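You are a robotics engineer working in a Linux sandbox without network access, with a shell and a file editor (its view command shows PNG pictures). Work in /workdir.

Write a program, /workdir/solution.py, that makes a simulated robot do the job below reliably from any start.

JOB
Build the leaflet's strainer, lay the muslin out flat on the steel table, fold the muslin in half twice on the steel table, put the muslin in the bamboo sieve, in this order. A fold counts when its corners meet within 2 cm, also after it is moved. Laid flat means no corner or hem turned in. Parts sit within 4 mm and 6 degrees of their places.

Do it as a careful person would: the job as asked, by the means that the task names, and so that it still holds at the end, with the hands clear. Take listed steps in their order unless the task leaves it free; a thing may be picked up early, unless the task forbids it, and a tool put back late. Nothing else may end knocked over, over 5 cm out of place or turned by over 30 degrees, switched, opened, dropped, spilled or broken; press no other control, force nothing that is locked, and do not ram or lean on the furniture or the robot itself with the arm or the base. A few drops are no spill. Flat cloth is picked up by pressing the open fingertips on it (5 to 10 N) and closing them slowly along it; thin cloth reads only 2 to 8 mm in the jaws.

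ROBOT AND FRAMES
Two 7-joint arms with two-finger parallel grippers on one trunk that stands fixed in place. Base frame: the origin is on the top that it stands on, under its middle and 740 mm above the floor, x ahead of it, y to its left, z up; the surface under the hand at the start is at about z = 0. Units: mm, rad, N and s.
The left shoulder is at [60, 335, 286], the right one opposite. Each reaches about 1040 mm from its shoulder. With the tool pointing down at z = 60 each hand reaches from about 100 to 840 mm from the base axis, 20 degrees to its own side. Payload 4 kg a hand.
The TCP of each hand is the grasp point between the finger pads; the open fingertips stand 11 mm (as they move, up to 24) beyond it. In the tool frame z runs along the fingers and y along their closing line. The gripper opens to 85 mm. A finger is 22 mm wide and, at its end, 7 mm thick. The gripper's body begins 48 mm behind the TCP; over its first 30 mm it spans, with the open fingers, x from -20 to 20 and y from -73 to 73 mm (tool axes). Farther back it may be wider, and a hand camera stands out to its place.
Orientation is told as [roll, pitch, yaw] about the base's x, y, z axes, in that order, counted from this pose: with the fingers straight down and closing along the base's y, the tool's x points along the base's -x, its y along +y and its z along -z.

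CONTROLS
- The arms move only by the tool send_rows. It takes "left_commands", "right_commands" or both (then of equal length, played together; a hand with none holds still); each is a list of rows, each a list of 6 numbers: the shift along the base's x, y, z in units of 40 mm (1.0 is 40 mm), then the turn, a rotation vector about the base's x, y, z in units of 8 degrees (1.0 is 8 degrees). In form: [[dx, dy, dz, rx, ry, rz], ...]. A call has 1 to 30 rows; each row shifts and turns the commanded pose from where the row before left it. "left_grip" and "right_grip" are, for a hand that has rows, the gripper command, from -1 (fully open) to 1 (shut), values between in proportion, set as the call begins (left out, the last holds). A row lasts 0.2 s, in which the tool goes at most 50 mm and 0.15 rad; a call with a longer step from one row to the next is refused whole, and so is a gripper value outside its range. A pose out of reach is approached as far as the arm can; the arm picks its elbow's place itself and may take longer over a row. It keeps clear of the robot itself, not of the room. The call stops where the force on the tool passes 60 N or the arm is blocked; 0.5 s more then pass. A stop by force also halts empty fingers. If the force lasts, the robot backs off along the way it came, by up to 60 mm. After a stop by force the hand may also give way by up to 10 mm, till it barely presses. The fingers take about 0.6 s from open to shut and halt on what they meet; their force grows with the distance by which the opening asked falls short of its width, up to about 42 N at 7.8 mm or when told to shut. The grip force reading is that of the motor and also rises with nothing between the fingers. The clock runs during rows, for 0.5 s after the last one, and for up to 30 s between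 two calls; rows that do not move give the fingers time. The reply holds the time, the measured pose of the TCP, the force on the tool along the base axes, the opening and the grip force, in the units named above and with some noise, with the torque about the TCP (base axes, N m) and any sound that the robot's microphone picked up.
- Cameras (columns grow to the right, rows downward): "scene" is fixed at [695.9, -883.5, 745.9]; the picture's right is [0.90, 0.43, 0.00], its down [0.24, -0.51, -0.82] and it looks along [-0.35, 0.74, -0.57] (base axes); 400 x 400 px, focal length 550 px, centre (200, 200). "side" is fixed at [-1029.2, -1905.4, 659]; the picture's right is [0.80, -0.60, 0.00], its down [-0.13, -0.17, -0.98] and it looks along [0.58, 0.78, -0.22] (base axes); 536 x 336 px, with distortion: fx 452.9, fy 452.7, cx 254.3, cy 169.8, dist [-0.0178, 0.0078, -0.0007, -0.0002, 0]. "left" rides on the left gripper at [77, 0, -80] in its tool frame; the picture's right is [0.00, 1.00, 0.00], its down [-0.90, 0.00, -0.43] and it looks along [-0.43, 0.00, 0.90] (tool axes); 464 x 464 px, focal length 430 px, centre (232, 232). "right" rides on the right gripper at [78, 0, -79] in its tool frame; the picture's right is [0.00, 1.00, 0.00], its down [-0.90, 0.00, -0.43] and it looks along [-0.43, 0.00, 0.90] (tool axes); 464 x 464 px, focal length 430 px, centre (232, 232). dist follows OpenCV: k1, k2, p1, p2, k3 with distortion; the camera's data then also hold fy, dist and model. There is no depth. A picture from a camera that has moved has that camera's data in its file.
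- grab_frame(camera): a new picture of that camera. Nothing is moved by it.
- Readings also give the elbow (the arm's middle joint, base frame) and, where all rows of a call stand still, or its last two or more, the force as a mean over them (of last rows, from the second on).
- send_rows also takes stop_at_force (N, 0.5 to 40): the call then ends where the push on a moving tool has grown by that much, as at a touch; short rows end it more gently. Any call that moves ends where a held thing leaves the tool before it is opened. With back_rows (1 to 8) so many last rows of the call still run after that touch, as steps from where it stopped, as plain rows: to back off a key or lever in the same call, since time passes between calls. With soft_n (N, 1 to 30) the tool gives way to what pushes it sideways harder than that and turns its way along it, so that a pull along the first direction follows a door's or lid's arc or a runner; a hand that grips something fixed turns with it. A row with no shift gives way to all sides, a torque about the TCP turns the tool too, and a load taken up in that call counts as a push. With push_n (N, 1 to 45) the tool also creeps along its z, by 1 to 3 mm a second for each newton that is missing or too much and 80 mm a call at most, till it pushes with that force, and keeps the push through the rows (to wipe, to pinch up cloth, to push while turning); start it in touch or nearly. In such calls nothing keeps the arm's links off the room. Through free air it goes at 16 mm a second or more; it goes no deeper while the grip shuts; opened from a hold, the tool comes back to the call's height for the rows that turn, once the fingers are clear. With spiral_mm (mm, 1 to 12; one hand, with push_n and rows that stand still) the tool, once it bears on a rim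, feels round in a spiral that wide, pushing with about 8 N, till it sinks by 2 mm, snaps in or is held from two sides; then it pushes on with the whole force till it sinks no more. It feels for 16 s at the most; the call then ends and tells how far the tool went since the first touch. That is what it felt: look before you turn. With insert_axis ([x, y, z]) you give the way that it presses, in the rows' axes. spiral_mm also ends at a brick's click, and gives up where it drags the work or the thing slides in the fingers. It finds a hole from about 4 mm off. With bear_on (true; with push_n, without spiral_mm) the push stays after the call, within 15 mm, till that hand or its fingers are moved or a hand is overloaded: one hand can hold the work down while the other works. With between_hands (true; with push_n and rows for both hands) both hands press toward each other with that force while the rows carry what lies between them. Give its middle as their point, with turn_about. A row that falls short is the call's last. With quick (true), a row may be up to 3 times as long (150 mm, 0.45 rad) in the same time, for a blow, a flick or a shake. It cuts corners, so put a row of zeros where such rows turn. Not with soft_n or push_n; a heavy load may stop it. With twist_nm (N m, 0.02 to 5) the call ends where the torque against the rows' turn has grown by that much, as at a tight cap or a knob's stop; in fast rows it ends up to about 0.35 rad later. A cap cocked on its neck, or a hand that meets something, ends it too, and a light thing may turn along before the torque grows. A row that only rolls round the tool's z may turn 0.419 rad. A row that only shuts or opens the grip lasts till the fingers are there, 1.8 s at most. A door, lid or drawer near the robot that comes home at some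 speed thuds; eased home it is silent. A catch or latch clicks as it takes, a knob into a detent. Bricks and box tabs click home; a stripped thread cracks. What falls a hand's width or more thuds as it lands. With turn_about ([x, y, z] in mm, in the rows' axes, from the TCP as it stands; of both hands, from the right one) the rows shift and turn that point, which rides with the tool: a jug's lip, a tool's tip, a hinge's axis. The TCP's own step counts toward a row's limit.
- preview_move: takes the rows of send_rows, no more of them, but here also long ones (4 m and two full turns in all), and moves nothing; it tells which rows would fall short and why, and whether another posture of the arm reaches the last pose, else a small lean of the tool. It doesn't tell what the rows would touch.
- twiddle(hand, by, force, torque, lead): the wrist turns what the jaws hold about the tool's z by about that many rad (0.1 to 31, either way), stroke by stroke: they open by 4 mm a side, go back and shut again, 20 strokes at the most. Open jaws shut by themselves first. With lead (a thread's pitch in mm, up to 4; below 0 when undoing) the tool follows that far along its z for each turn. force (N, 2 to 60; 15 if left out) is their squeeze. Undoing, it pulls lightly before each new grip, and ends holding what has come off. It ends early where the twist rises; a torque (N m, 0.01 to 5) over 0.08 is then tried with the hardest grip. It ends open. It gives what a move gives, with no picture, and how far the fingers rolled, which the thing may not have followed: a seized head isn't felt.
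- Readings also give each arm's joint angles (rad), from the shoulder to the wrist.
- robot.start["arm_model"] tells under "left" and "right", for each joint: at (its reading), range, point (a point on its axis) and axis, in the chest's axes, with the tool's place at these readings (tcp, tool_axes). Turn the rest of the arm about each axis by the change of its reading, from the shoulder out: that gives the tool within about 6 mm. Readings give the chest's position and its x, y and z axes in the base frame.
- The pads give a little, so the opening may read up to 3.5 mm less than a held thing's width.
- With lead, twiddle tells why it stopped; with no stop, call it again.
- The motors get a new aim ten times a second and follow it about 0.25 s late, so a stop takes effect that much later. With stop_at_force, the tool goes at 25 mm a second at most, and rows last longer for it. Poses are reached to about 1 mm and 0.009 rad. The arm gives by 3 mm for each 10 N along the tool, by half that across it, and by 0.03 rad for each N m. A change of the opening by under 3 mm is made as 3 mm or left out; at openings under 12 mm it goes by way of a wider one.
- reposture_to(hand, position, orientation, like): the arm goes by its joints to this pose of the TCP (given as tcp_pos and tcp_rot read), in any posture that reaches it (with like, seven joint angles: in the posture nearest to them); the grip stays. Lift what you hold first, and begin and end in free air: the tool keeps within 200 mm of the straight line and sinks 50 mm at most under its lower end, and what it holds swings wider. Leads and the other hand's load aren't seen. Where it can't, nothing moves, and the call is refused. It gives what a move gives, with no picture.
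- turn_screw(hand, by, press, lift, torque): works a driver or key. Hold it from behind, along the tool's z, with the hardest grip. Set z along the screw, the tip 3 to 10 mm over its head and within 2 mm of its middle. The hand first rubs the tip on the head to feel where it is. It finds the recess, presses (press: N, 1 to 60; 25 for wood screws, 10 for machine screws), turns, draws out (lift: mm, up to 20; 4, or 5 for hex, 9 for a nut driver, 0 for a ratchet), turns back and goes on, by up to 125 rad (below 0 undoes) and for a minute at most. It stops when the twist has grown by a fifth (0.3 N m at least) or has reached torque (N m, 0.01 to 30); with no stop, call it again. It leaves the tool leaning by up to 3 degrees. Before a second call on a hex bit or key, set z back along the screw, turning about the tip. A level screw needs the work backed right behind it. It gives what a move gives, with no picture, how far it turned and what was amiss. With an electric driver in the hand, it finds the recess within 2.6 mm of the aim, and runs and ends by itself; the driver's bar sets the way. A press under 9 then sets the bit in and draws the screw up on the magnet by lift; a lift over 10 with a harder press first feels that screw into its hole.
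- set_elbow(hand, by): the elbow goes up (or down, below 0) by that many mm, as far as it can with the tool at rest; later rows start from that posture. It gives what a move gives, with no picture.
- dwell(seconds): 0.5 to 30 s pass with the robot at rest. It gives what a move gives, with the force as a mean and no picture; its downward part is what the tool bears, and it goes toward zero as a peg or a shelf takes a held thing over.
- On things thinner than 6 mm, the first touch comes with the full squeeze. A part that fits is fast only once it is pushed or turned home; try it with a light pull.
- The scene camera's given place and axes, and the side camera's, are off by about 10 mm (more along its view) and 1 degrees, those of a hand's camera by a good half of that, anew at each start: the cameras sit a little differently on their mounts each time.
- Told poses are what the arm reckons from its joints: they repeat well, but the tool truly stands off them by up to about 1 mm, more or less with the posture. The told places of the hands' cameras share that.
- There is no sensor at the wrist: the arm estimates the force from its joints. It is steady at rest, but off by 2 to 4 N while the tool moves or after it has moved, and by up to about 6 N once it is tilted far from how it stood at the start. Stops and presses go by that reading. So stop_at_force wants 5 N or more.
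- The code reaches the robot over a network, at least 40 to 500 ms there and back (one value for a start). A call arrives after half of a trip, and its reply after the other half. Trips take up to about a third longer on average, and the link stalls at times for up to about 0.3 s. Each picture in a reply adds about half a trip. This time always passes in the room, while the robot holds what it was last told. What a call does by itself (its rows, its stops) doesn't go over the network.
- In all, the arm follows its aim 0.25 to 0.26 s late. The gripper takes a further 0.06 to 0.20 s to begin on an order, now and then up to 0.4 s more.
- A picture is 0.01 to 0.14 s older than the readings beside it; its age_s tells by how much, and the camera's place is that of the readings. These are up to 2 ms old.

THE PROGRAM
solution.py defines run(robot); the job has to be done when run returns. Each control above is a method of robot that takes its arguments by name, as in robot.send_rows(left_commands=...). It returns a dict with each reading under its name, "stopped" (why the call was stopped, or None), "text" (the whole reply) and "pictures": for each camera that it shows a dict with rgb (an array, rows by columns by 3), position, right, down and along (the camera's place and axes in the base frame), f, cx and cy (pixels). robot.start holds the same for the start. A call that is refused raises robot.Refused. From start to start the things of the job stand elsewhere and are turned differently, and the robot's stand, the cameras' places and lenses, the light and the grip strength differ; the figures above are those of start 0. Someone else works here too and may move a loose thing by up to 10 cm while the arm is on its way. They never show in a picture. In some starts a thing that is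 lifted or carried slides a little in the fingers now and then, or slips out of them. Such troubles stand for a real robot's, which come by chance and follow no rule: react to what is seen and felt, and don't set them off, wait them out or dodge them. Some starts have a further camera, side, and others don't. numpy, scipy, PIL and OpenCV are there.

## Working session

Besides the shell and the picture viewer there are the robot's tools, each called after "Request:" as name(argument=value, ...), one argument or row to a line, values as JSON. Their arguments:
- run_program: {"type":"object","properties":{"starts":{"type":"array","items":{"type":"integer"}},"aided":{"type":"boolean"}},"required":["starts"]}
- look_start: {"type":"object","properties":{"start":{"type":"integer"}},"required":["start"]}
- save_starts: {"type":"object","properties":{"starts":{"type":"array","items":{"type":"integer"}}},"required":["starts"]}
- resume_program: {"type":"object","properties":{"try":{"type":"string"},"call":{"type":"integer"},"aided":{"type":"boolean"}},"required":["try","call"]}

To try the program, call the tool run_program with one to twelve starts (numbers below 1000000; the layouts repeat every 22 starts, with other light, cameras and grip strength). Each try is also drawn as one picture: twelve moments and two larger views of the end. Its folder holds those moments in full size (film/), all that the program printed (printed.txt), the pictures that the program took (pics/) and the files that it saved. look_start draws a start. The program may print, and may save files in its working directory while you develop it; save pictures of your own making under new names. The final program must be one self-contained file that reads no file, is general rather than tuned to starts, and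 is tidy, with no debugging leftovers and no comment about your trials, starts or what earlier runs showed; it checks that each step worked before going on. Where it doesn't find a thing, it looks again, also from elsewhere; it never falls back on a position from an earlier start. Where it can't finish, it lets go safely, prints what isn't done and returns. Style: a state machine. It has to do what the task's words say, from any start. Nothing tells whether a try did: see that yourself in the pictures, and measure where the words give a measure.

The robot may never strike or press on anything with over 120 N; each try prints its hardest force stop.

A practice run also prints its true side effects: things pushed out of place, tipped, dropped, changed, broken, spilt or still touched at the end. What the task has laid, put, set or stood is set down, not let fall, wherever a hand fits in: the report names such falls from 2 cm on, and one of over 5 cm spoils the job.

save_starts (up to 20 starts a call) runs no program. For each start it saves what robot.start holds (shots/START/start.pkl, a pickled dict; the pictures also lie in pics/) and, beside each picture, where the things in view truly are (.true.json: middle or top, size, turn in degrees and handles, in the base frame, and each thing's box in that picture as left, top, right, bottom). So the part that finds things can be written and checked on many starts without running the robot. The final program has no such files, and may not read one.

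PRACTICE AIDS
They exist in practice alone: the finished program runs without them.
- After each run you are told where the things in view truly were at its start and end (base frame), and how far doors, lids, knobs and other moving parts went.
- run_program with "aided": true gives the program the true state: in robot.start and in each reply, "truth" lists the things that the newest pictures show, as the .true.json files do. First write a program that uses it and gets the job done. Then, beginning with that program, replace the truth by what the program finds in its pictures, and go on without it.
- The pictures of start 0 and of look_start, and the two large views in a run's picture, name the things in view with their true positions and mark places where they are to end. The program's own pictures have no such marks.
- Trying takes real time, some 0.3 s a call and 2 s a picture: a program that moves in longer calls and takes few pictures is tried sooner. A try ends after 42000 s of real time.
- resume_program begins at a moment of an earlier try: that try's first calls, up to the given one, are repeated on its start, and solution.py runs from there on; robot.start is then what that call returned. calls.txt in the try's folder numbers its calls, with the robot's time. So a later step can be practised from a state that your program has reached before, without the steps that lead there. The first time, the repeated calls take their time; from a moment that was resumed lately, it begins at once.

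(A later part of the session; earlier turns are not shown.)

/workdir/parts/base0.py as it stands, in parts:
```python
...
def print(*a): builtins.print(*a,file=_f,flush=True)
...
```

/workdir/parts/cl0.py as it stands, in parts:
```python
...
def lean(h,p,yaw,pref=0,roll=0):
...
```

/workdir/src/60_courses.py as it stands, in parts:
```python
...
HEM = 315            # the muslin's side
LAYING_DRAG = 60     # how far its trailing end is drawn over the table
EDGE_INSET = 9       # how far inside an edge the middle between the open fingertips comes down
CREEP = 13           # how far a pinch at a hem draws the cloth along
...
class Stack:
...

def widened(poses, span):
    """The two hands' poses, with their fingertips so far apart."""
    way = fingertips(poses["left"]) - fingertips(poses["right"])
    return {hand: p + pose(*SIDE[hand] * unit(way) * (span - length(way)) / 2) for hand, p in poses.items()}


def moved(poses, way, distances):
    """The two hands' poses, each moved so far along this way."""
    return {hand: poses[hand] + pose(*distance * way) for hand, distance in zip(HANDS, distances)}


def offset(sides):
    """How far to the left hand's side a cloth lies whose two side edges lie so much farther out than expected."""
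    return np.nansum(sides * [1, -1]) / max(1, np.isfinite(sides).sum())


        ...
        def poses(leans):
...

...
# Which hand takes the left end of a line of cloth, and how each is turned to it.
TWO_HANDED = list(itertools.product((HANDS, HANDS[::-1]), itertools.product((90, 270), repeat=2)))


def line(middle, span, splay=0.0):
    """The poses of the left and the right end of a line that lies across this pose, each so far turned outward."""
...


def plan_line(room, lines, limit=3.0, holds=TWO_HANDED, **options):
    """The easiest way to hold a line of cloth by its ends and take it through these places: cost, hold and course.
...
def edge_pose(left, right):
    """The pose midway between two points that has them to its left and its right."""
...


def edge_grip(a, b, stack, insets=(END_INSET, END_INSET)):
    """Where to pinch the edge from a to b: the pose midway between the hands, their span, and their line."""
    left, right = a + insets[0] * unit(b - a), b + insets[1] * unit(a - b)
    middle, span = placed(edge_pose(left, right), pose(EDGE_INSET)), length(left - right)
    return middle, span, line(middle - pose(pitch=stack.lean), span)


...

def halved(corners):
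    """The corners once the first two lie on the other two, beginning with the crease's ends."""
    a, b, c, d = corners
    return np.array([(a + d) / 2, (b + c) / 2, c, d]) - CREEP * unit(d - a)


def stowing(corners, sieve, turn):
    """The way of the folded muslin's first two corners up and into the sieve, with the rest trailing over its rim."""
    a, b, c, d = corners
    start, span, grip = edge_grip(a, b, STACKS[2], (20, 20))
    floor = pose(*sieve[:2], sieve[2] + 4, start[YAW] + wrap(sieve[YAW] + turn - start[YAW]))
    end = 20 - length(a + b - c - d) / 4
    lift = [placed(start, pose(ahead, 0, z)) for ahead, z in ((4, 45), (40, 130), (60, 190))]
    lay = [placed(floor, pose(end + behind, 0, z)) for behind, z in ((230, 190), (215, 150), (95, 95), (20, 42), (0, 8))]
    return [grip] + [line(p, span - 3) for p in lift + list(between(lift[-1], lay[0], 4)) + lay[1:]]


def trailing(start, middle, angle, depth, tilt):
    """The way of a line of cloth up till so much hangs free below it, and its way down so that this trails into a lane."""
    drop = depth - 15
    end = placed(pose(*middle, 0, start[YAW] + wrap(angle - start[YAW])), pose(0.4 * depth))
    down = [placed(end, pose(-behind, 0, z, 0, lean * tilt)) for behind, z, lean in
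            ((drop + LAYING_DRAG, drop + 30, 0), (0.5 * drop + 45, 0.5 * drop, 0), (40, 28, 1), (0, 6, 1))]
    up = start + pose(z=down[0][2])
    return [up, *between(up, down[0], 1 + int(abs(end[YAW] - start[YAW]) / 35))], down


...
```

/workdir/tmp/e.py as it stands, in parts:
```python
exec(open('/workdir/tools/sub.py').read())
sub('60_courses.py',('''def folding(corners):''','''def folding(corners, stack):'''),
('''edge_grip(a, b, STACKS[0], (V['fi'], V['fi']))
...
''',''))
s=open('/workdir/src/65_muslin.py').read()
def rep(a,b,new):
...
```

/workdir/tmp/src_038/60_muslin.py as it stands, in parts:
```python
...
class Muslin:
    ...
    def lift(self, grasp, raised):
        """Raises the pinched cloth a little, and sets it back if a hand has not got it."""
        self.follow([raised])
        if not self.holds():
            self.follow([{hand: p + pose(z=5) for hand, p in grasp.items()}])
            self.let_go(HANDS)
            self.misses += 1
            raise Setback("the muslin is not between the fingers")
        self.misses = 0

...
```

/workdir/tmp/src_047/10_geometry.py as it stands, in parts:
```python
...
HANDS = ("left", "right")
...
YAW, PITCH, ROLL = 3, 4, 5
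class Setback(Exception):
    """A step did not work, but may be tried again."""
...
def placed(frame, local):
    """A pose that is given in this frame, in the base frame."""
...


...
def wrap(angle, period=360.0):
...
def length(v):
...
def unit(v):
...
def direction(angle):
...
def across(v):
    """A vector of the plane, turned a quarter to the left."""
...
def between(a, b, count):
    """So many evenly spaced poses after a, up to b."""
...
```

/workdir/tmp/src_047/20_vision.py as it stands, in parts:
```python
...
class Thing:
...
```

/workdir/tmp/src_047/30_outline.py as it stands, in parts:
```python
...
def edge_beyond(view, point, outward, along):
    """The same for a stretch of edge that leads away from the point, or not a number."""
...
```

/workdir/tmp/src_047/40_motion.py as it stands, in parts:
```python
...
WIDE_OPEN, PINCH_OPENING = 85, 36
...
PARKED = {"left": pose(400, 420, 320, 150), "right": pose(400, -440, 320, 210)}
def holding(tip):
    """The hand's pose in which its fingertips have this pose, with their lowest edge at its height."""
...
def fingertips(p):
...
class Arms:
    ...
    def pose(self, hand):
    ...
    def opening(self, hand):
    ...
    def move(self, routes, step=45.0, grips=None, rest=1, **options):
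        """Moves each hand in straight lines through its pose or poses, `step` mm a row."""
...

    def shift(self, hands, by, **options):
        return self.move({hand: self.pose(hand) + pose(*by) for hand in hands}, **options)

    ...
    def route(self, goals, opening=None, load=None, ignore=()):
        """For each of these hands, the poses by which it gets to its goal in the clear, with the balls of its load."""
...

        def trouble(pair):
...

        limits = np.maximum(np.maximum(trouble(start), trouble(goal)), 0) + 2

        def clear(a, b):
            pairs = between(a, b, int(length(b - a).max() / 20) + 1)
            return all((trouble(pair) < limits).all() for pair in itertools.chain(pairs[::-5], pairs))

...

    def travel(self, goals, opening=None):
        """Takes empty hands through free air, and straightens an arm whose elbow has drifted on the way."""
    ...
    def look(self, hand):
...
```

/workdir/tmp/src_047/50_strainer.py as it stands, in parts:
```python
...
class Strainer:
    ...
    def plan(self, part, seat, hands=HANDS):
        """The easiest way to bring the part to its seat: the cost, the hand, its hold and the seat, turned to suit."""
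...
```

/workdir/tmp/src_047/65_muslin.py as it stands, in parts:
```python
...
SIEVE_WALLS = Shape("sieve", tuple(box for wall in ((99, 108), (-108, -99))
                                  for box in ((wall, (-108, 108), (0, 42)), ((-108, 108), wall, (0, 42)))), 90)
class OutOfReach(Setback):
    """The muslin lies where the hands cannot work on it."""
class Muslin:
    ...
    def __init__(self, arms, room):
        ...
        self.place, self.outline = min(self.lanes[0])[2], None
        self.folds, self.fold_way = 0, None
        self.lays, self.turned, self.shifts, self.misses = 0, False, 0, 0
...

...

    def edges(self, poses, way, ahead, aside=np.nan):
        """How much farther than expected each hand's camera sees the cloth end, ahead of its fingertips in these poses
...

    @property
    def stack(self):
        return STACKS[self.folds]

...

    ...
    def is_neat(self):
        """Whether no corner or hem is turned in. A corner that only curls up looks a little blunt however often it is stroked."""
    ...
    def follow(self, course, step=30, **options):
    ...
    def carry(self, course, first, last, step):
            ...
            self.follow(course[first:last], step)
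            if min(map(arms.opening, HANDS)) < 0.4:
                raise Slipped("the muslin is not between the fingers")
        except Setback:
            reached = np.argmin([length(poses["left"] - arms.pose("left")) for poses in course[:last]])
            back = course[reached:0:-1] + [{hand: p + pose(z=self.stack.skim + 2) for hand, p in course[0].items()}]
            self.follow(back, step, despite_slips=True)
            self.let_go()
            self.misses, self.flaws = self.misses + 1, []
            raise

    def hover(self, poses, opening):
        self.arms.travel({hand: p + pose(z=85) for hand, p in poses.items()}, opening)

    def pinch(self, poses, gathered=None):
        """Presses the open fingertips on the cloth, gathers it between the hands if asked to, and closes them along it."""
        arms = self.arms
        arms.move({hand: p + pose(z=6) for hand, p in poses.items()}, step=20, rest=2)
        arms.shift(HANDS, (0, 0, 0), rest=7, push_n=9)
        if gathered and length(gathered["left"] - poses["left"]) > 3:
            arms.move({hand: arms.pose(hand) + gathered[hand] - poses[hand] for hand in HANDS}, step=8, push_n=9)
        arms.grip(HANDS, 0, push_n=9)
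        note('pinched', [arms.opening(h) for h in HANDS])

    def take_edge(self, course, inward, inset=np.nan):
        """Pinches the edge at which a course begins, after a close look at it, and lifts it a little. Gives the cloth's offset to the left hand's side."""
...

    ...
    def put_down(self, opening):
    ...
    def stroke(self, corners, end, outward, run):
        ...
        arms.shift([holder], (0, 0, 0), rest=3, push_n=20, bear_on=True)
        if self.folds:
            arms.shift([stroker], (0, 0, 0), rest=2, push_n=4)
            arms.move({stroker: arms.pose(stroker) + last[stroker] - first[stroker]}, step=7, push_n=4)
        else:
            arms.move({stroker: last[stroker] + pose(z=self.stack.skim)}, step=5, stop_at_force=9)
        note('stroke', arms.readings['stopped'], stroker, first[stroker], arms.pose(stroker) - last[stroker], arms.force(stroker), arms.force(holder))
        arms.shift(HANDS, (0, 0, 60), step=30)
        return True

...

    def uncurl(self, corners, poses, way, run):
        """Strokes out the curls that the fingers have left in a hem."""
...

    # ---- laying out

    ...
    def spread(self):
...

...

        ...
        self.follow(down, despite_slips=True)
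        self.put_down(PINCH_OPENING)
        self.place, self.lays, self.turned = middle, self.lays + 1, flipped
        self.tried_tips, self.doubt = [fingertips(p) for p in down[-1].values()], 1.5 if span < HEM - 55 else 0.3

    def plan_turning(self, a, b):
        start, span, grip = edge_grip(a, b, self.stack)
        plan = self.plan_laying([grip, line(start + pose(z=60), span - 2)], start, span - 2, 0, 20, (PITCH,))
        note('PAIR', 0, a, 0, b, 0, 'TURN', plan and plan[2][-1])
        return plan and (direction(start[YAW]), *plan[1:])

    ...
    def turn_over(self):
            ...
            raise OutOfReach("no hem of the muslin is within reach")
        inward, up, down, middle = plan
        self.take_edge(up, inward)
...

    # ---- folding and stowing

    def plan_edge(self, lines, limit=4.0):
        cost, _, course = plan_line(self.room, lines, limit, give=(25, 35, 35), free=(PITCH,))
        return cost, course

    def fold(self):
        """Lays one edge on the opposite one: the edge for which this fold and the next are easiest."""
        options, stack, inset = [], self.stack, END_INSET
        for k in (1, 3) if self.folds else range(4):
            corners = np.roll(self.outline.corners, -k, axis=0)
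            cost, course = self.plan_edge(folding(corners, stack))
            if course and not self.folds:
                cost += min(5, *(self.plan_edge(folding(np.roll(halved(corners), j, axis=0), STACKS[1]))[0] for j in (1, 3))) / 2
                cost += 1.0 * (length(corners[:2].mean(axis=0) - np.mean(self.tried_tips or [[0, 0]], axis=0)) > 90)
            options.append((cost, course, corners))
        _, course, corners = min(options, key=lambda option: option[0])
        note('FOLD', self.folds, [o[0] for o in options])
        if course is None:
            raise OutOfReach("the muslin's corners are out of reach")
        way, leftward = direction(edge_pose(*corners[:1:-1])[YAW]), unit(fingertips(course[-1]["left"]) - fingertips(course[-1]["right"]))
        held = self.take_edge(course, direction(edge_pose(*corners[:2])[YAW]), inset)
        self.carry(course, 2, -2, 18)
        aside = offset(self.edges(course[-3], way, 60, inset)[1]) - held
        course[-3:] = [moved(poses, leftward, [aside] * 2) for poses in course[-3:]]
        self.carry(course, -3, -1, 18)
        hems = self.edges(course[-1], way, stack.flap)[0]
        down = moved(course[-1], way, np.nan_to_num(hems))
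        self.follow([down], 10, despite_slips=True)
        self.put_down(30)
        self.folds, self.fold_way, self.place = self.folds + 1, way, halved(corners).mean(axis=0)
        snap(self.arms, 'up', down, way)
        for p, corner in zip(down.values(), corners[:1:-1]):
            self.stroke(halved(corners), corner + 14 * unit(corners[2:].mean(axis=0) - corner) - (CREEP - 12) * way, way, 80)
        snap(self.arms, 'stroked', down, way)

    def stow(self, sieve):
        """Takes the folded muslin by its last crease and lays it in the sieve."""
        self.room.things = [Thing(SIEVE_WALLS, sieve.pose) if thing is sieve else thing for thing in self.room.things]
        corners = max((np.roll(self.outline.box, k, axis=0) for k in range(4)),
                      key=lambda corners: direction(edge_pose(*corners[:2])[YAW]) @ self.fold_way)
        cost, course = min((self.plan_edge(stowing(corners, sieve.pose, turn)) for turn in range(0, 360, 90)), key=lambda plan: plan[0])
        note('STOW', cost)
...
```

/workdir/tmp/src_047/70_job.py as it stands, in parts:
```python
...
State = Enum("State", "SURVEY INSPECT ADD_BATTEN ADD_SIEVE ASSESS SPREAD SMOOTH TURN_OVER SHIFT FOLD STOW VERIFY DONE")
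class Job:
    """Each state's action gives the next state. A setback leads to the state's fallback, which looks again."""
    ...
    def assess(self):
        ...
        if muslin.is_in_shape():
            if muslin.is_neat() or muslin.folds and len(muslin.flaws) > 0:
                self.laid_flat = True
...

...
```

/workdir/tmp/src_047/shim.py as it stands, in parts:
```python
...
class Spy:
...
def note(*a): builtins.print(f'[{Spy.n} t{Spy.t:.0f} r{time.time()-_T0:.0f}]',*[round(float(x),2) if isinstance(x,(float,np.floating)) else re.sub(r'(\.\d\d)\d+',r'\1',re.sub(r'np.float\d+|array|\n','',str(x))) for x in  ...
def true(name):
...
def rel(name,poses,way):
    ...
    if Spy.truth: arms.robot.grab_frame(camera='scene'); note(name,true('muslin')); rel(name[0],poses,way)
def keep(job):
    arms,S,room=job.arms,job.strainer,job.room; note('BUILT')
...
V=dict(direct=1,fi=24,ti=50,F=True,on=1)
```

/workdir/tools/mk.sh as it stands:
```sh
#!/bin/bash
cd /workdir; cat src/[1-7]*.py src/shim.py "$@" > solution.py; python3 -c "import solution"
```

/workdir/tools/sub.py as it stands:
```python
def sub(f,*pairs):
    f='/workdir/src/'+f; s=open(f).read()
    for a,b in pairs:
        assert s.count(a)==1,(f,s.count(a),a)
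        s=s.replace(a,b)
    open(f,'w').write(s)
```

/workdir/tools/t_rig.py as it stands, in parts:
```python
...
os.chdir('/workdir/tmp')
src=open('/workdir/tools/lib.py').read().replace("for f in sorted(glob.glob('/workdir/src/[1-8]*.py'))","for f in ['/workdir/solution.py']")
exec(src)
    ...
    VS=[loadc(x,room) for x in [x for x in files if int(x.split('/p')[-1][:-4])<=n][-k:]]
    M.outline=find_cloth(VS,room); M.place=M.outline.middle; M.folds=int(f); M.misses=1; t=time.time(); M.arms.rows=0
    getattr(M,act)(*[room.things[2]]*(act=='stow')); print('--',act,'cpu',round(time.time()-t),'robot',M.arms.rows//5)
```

```bash
cd /workdir; cat > tmp/e1.py <<'EOF'
exec(open('/workdir/tools/sub.py').read())
def cut(f,a,b,new):
    f='/workdir/src/'+f; s=open(f).read(); i=s.index(a); j=s.index(b,i) if b else len(s); open(f,'w').write(s[:i]+new+s[j:])
sub('40_motion.py',('''        limits = np.maximum(np.maximum(trouble(start), trouble(goal)), 0) + 2
''','''        ends = [(end, np.maximum(trouble(end), 0) + 2) for end in (start, goal)]

        def limits(pair):
            """Only near its ends may the way be as tight as they are."""
            return np.max([tight if length((pair - end)[:, :3]).max() < 90 else np.minimum(tight, 10) for end, tight in ends], axis=0)
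'''),("(trouble(pair) < limits).all()","(trouble(pair) < limits(pair)).all()"))
cut('60_courses.py','EDGE_INSET = 9','def widened','''CREEP = 10           # how far a pinch at a hem draws the cloth along
LAYING_TILT = 20     # how far the fingers point back as they lay an edge down


@dataclass(frozen=True)
class Stack:
    """How to handle the muslin with so many layers."""
    size: tuple
    opening: float   # of the fingers before a pinch
    depth: float     # how far inside an edge the middle between them comes down
    inset: float     # and how far from that edge's ends
    lean: float      # that lets both fingertips bear
    skim: float      # the height at which a fingertip passes just over it
    flap: float      # how far its edge, once smoothed, lies beyond the place where it was let go


STACKS = (Stack((HEM, HEM), 27, 4.5, 32, 2, 2.5, 20), Stack((HEM, 152), 33, 7.5, 24, 3, 4.5, 26), Stack((152, 152), 30, 32, 22, 0, 8, 25))


''')
sub('60_courses.py',('''    """The two hands' poses, each moved so far along this way."""
    return {hand: poses[hand] + pose(*distance * way) for hand, distance in zip(HANDS, distances)}


def offset(sides):
    """How far to the left hand's side a cloth lies whose two side edges lie so much farther out than expected."""
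    return np.nansum(sides * [1, -1]) / max(1, np.isfinite(sides).sum())
''','''    """The hands' poses, each moved so far along this way."""
    return {hand: p + pose(*distance * way) for (hand, p), distance in zip(poses.items(), np.broadcast_to(distances, len(poses)))}


def levelled(poses, way, ahead, z, lean=0.0):
    """The hands' poses with the fingertips so far ahead and so high, and the one in front raised by this lean."""
    return {hand: holding(pose(*fingertips(p) + ahead * way, z, *p[3:5], lean * np.sign(across(direction(p[YAW])) @ way)))
            for hand, p in poses.items()}
'''))
cut('60_courses.py','def edge_grip','def halved','''def edge_grip(a, b, stack):
    """Where to pinch the edge from a to b: the pose midway between the hands, their span, and their line."""
    middle, span = placed(edge_pose(a, b), pose(stack.depth)), length(a - b) - 2 * stack.inset
    return middle, span, line(middle - pose(pitch=stack.lean), span)


def folding(corners, stack):
    """The way of the first two corners over to the other two."""
    a, b, c, d = corners
    start, span, grip = edge_grip(a, b, stack)
    end = placed(edge_pose(d, c), pose(-stack.flap - CREEP))
    way = pose(*(end - start)[:3], wrap(end[YAW] - start[YAW]))
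    arc = ((0.04, 24, 0), (0.25, 76, 0), (0.48, 100, 0), (0.68, 86, 0), (0.88, 45, 5), (1, stack.skim + 6, LAYING_TILT))
    return [grip] + [line(start + share * way + pose(z=z, pitch=tilt), span) for share, z, tilt in arc]


''')
cut('60_courses.py','def stowing','def trailing','''def stowing(corners, sieve, turn):
    """The way of the folded muslin's first two corners up and into the sieve, with the rest trailing behind them."""
    a, b, c, d = corners
    start, span, grip = edge_grip(a, b, STACKS[2])
    floor = pose(*sieve[:2], sieve[2] + 4, start[YAW] + wrap(sieve[YAW] + turn - start[YAW]))
    end = STACKS[2].flap - length(a + b - c - d) / 4
    lift = [placed(start, pose(ahead, 0, z)) for ahead, z in ((4, 45), (50, 130), (90, 190))]
    lay = [placed(floor, pose(end + behind, 0, z)) for behind, z in ((140, 215), (140, 140), (65, 88), (20, 42), (0, 8))]
    carry = between(lift[-1], lay[0], 4)[:-1]
    carry[:, 2] = lay[0][2]
    return [grip] + [line(p, span - 3) for p in lift + list(carry) + lay]


''')
cut('65_muslin.py','    def edges','    @property\n    def stack','''    def edges(self, poses, corners, ahead):
        """Looks from these poses at the edge between these corners, which should lie so far ahead of the fingertips.

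        Gives how much farther each hand sees it (not a number if it does not), and the cloth's shift along that edge.
        """
        way, hems, shifts = direction(edge_pose(*corners)[YAW]), [], []
        for hand, p in poses.items():
            view, tips = self.arms.look(hand), fingertips(p)
            outward = across(way) * np.sign((tips - corners.mean(axis=0)) @ across(way))
            hems.append(edge_beyond(view, tips + ahead * way, np.sign(ahead) * way, -outward))
            beyond = edge_beyond(view, tips + self.stack.inset * outward + 20 * way, outward, way)
            shifts += [beyond * outward] * int(np.isfinite(beyond))
        note('hems', hems, [s @ across(way) for s in shifts])
        return hems, np.mean(shifts or [[0, 0]], axis=0)

''')
sub('65_muslin.py',("if min(map(arms.opening, HANDS)) < 0.4:","if min(map(arms.opening, course[0])) < 0.4:"),
('''reached = np.argmin([length(poses["left"] - arms.pose("left")) for poses in course[:last]])''','''reached = np.argmin([sum(length(p - arms.pose(hand)) for hand, p in poses.items()) for poses in course[:last]])'''),
("            self.let_go()\n","            self.let_go(course[0])\n"),
('''    def hover(self, poses, opening):
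        self.arms.travel({hand: p + pose(z=85) for hand, p in poses.items()}, opening)''','''    def hover(self, poses, opening):
        self.arms.travel(PARKED | {hand: p + pose(z=85) for hand, p in poses.items()}, opening)'''),
("arms.shift(HANDS, (0, 0, 0), rest=7, push_n=9)","arms.shift(poses, (0, 0, 0), rest=7, push_n=9)"),
("arms.move({hand: p + pose(z=6) for hand, p in poses.items()}, step=20, rest=2)","arms.move({hand: p + pose(z=self.stack.skim + 3.5) for hand, p in poses.items()}, step=20, rest=2)"),
("arms.grip(HANDS, 0, push_n=9)","arms.grip(poses, 0, push_n=9)"),("[arms.opening(h) for h in HANDS])\n\n    def take","[arms.opening(h) for h in poses])\n\n    def take"),
('''        if self.folds:
            arms.shift([stroker], (0, 0, 0), rest=2, push_n=4)
            arms.move({stroker: arms.pose(stroker) + last[stroker] - first[stroker]}, step=7, push_n=4)
        else:
            arms.move({stroker: last[stroker] + pose(z=self.stack.skim)}, step=5, stop_at_force=9)
''','''        arms.move({stroker: last[stroker] + pose(z=self.stack.skim)}, step=5, stop_at_force=9)
'''),("        arms.shift(HANDS, (0, 0, 60), step=30)\n","        arms.shift(HANDS, (0, 0, 60), step=20, grips=dict.fromkeys(HANDS, 14))\n"),
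("        self.put_down(PINCH_OPENING)\n","        self.let_go(HANDS)\n        self.misses, self.flaws = 0, []\n"),
("start, span - 2, 0, 20, (PITCH,))","start, span - 2, 0, LAYING_TILT, (PITCH,))"),
("return plan and (direction(start[YAW]), *plan[1:])","return plan and (np.array([a, b]), *plan[1:])"))
cut('65_muslin.py','    def take_edge','    def shift','''    def take_edge(self, course, corners):
        """Pinches the edge at which a course begins, after a close look at it, and lifts it a little. Gives the cloth's shift along it."""
        inward = direction(edge_pose(*corners)[YAW])
        self.hover(course[0], self.stack.opening)
        hems, shift = self.edges(course[0], corners, -self.stack.depth)
        if np.isnan(hems).any() and not self.misses:
            self.misses += 1
            raise Setback("the muslin's edge is not where it was")
        course[0] = moved(course[0], -inward, np.nan_to_num(hems))
        rel('b', course[0], inward, corners)
        self.pinch(course[0])
        self.carry(course, 1, 2, 30)
        return shift

    def let_go(self, hands, opening=PINCH_OPENING):
        self.arms.grip(hands, opening)
        self.arms.shift(hands, (0, 0, 70), step=18, rest=0)

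    def lay_edge(self, poses, way, corners):
        """Lets go of an edge and brushes out its curl: one fingertip pins the cloth behind it while the other opens over it."""
        arms, flap, skim = self.arms, STACKS[max(self.folds - 1, 0)].flap, self.stack.skim
        arms.grip(poses, 30)
        self.misses, self.flaws = 0, []
        self.follow([levelled(poses, way, 14, 34)], 15)
        snap(arms, 'up', poses, way, corners)
        self.follow([levelled(poses, way, flap - 55, z, 3.5) for z in (34, skim + 2)], 20, grips=dict.fromkeys(poses, 13))
        arms.shift(poses, (0, 0, 0), rest=4, push_n=12)
        arms.shift(poses, (*24 * way, -3), step=13, grips=dict.fromkeys(poses, 61), push_n=12)
        arms.shift(poses, (0, 0, 50), step=20)
        snap(arms, 'stroked', poses, way, corners)

''')
cut('65_muslin.py','    def uncurl','    # ---- laying out','')
cut('65_muslin.py','        inward, up, down, middle = plan','    # ---- folding and stowing','''        hem, up, down, middle = plan
        self.take_edge(up, hem)
        self.follow(up[2:], 40, despite_slips=True)
        self.follow(down, despite_slips=True)
        self.place, self.lays, self.turned = middle, self.lays + 1, True
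        self.tried_tips = [fingertips(p) for p in down[-1].values()]
        self.way = unit(np.mean(self.tried_tips, axis=0) - middle)
        self.lay_edge(down[-1], self.way, np.array(self.tried_tips))

''')
cut('65_muslin.py','    def plan_edge',None,'''    def plan_edge(self, lines, limit=4.0):
        holds = TWO_HANDED if len(lines[0]) > 1 else ONE_HANDED
        cost, _, course = plan_line(self.room, lines, limit, holds, give=(18, 35, 35), free=(PITCH,))
        return cost, course

    def fold(self):
        """Lays one edge on the opposite one. The first is the hem that was laid down last, as this undoes its curl."""
        options, stack = [], self.stack
        for k in (1, 3) if self.folds else range(4):
            corners = np.roll(self.outline.corners, -k, axis=0)
            lines = folding(corners, stack)
            if self.folds and V['one']:
                lines = [[max(ends, key=lambda end: end[:2] @ self.way)] for ends in lines]
            cost, course = self.plan_edge(lines)
            options.append((cost + 2 * (unit(corners[0] - corners[3]) @ self.way < 0.7), course, corners))
        _, course, corners = min(options, key=lambda option: option[0])
        note('FOLD', self.folds, [o[0] for o in options], course and [p[3:] for p in course[0].values()], course and [p[3:] for p in course[-1].values()])
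        if course is None:
            raise OutOfReach("the muslin's corners are out of reach")
        far = corners[:1:-1]
        way = direction(edge_pose(*far)[YAW])
        held = self.take_edge(course, corners[:2])
        self.carry(course, 2, -2, 18)
        shift = self.edges(course[-3], far, 60)[1] - held
        course[-3:] = [moved(poses, shift, 1) for poses in course[-3:]]
        self.carry(course, -3, -1, 18)
        down = moved(course[-1], way, np.nan_to_num(self.edges(course[-1], far, stack.flap)[0]))
        self.follow([down], 10, despite_slips=True)
        side = self.way
        self.folds, self.way, self.place = self.folds + 1, way, halved(corners).mean(axis=0)
        self.lay_edge(down, way, far)
        if self.folds == 2 and V['S'] == 0:
            hand = max(down, key=lambda hand: down[hand][:2] @ side)
            at = levelled(moved({hand: down[hand]}, side, stack.inset - 22), way, stack.flap - 32, 0)
            self.hover(at, 30)
            self.pinch(at)
            self.arms.shift(at, (0, 0, 10))
            self.let_go(at, 26)
            snap(self.arms, 'crimped', down, way, far)

    def stow(self, sieve):
        """Takes the folded muslin by the edge that was laid down last, which keeps its corners together, and lays it in the sieve."""
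        self.room.things = [Thing(SIEVE_WALLS, sieve.pose) if thing is sieve else thing for thing in self.room.things]
        corners = (min if V['S'] else max)((np.roll(self.outline.box, k, axis=0) for k in range(4)),
                      key=lambda corners: direction(edge_pose(*corners[:2])[YAW]) @ self.way)
        cost, course = min((self.plan_edge(stowing(corners, sieve.pose, turn)) for turn in range(0, 360, 90)), key=lambda plan: plan[0])
        note('STOW', cost)
        if course is None:
            raise OutOfReach("the folded muslin is out of reach")
        self.take_edge(course, corners[:2])
        self.carry(course, 2, -4, 25)
        self.follow(course[-4:], 15, despite_slips=True)
        self.let_go(course[0], 26)
''')
sub('65_muslin.py',("self.folds, self.fold_way = 0, None","self.folds, self.way = 0, np.zeros(2)    # the way in which an edge was last laid down"))
sub('60_courses.py',("itertools.product((90, 270), repeat=2)))\n","itertools.product((90, 270), repeat=2)))\nONE_HANDED = [([hand], [yaw]) for hand in HANDS for yaw in (90, 270)]\n"))
cut('shim.py','def rel','def keep','''def rel(name,poses,way,corners):
    T=[t['own_corners'] for t in Spy.truth if t['name']=='muslin']
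    if not T: return
    C=np.array(T[0]); out=[]
    for h,p in poses.items():
        f=fingertips(p); o=across(way)*np.sign((f-corners.mean(axis=0))@across(way))
        out+=[f"{h[0]}{i}({(q[:2]-f)@way:.0f},{(q[:2]-f)@o:.0f},{q[2]:.0f})" for i,q in enumerate(C) if length(q[:2]-f-35*o)<75]
    note('rel',name,*out)
def snap(arms,name,poses,way,corners):
    if Spy.truth:
        for h in poses: arms.look(h)
        note(name,true('muslin')); rel(name[0],poses,way,corners)
''')
EOF
python3 tmp/e1.py; sed -n '2,3p' tmp/e1.py >> tools/sub.py
cat > tmp/r_full.py <<'EOF'
from dataclasses import replace
V.update(one=45,S=1)
def run(robot):
  global STACKS
  try:
    k=int(np.sum(robot.start['pictures']['scene']['rgb'][::50,::50]))
    V.update(one=(0,40,40,70,70)[k%5],S=k//5%2); note('VAR',V)
    STACKS=(STACKS[0],replace(STACKS[1],inset=V['one'] or 24),STACKS[2] if V['S'] else Stack((152,152),41,9,20,4,8,25))
    job=Job(Spy(robot)); a,f,n=job.states[State.ASSESS]; job.states[State.ASSESS]=(a,f,13); job.run()
  except Exception as e: note(traceback.format_exc()); print('EXC',e)
EOF
sed -i 's/^V=dict.*/V=dict(on=1)/' src/shim.py
python3 - <<'EOF'
exec(open('/workdir/tools/sub.py').read())
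sub('70_job.py',("muslin.is_neat() or muslin.folds and len(muslin.flaws) > 0:","muslin.is_neat() or muslin.folds:"))
EOF
tools/mk.sh tmp/r_full.py; sed -i 's/M.misses=1;/M.misses=1; M.way=np.array([.6,.8]);/' tools/t_rig.py; python3 tools/t_rig.py 042_start56 1:0:turn_over,3:0:fold,4:1:fold,5:2:stow
```

```text
hemcosts [(0.75), (2.08), (3.04)]
PAIR 0 [256.7  13. ] 0 [499.7 204.1] 0 TURN {'right': array([179. , 145.2,  33. , 228. , -12. ,  14. ]),
hems [nan, nan] [(-5.0999999999999615), (-3.8250000000000584)]
pinched [2, 2]
-- turn_over cpu 1 robot 27
FOLD 0 [(2.4767283052540563), (inf), (2.319123446756882), (2.308192 [array([151.,  -6.,  -2.]), array([331.,   0.,   2.])] [array([151.3,  -6. ,  20. ]), array([331.3,  -6. ,   4. ])]
hems [(1.2000000000000526), (1.800000000000054)] [(4.973799150320702e-14), (0.749999999999952)]
pinched [2, 2]
hems [nan, nan] [(-2.249999999999956), (1.7999999999999545)]
hems [(7.800000000000068), (9.600000000000072)] []
-- fold cpu 1 robot 29
FOLD 1 [(0.0), (2.0)] [array([151.3,   0. ,   3. ])] [array([149.8,   0. , -20. ])]
hems [(-4.499999999999961)] [(1.6500000000000534)]
pinched [2]
hems [nan] [(2.7000000000000557)]
hems [nan] [(-18.14999999999999)]
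-- fold cpu 0 robot 28
STOW 3.89
hems [(1.2000000000000526), (-6.599999999999966)] [(4.9737991503207007e-14)]
pinched [2, 2]
-- stow cpu 3 robot 28
```

```bash
cd /workdir; python3 - <<'EOF'
exec(open('/workdir/tools/sub.py').read())
sub('65_muslin.py',('''        cost, course = min((self.plan_edge(stowing(corners, sieve.pose, turn)) for turn in range(0, 360, 90)), key=lambda plan: plan[0])
''','''        ways = [stowing(corners, sieve.pose, turn) for turn in range(0, 360, 90)]
        if V['S'] != 1:
            end = int((corners[1] - corners[0]) @ self.side > 0)
            ways = [[ends[end:end + 1] for ends in lines] for lines in ways]
        cost, course = min(map(self.plan_edge, ways), key=lambda plan: plan[0])
'''),("        side = self.way\n","        side = self.side = self.way\n"))
s=open('/workdir/tmp/r_full.py').read()
s=s.replace("S=k//5%2","S=k//5%3").replace("STACKS[2] if V['S'] else Stack((152,152),41,9,20,4,8,25))","(Stack((152,152),41,9,72,4,8,25),STACKS[2],replace(STACKS[2],inset=50))[V['S']])").replace("S=1)","S=2)")
open('/workdir/tmp/r_full.py','w').write(s)
EOF
tools/mk.sh tmp/r_full.py;  python3 tools/t_rig.py 042_start56 4:1:fold,5:2:stow | tail -4
```

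```text
STOW 0.07
hems [(0.6000000000000512)] [(0.9000000000000519)]
pinched [2]
-- stow cpu 1 robot 24
```

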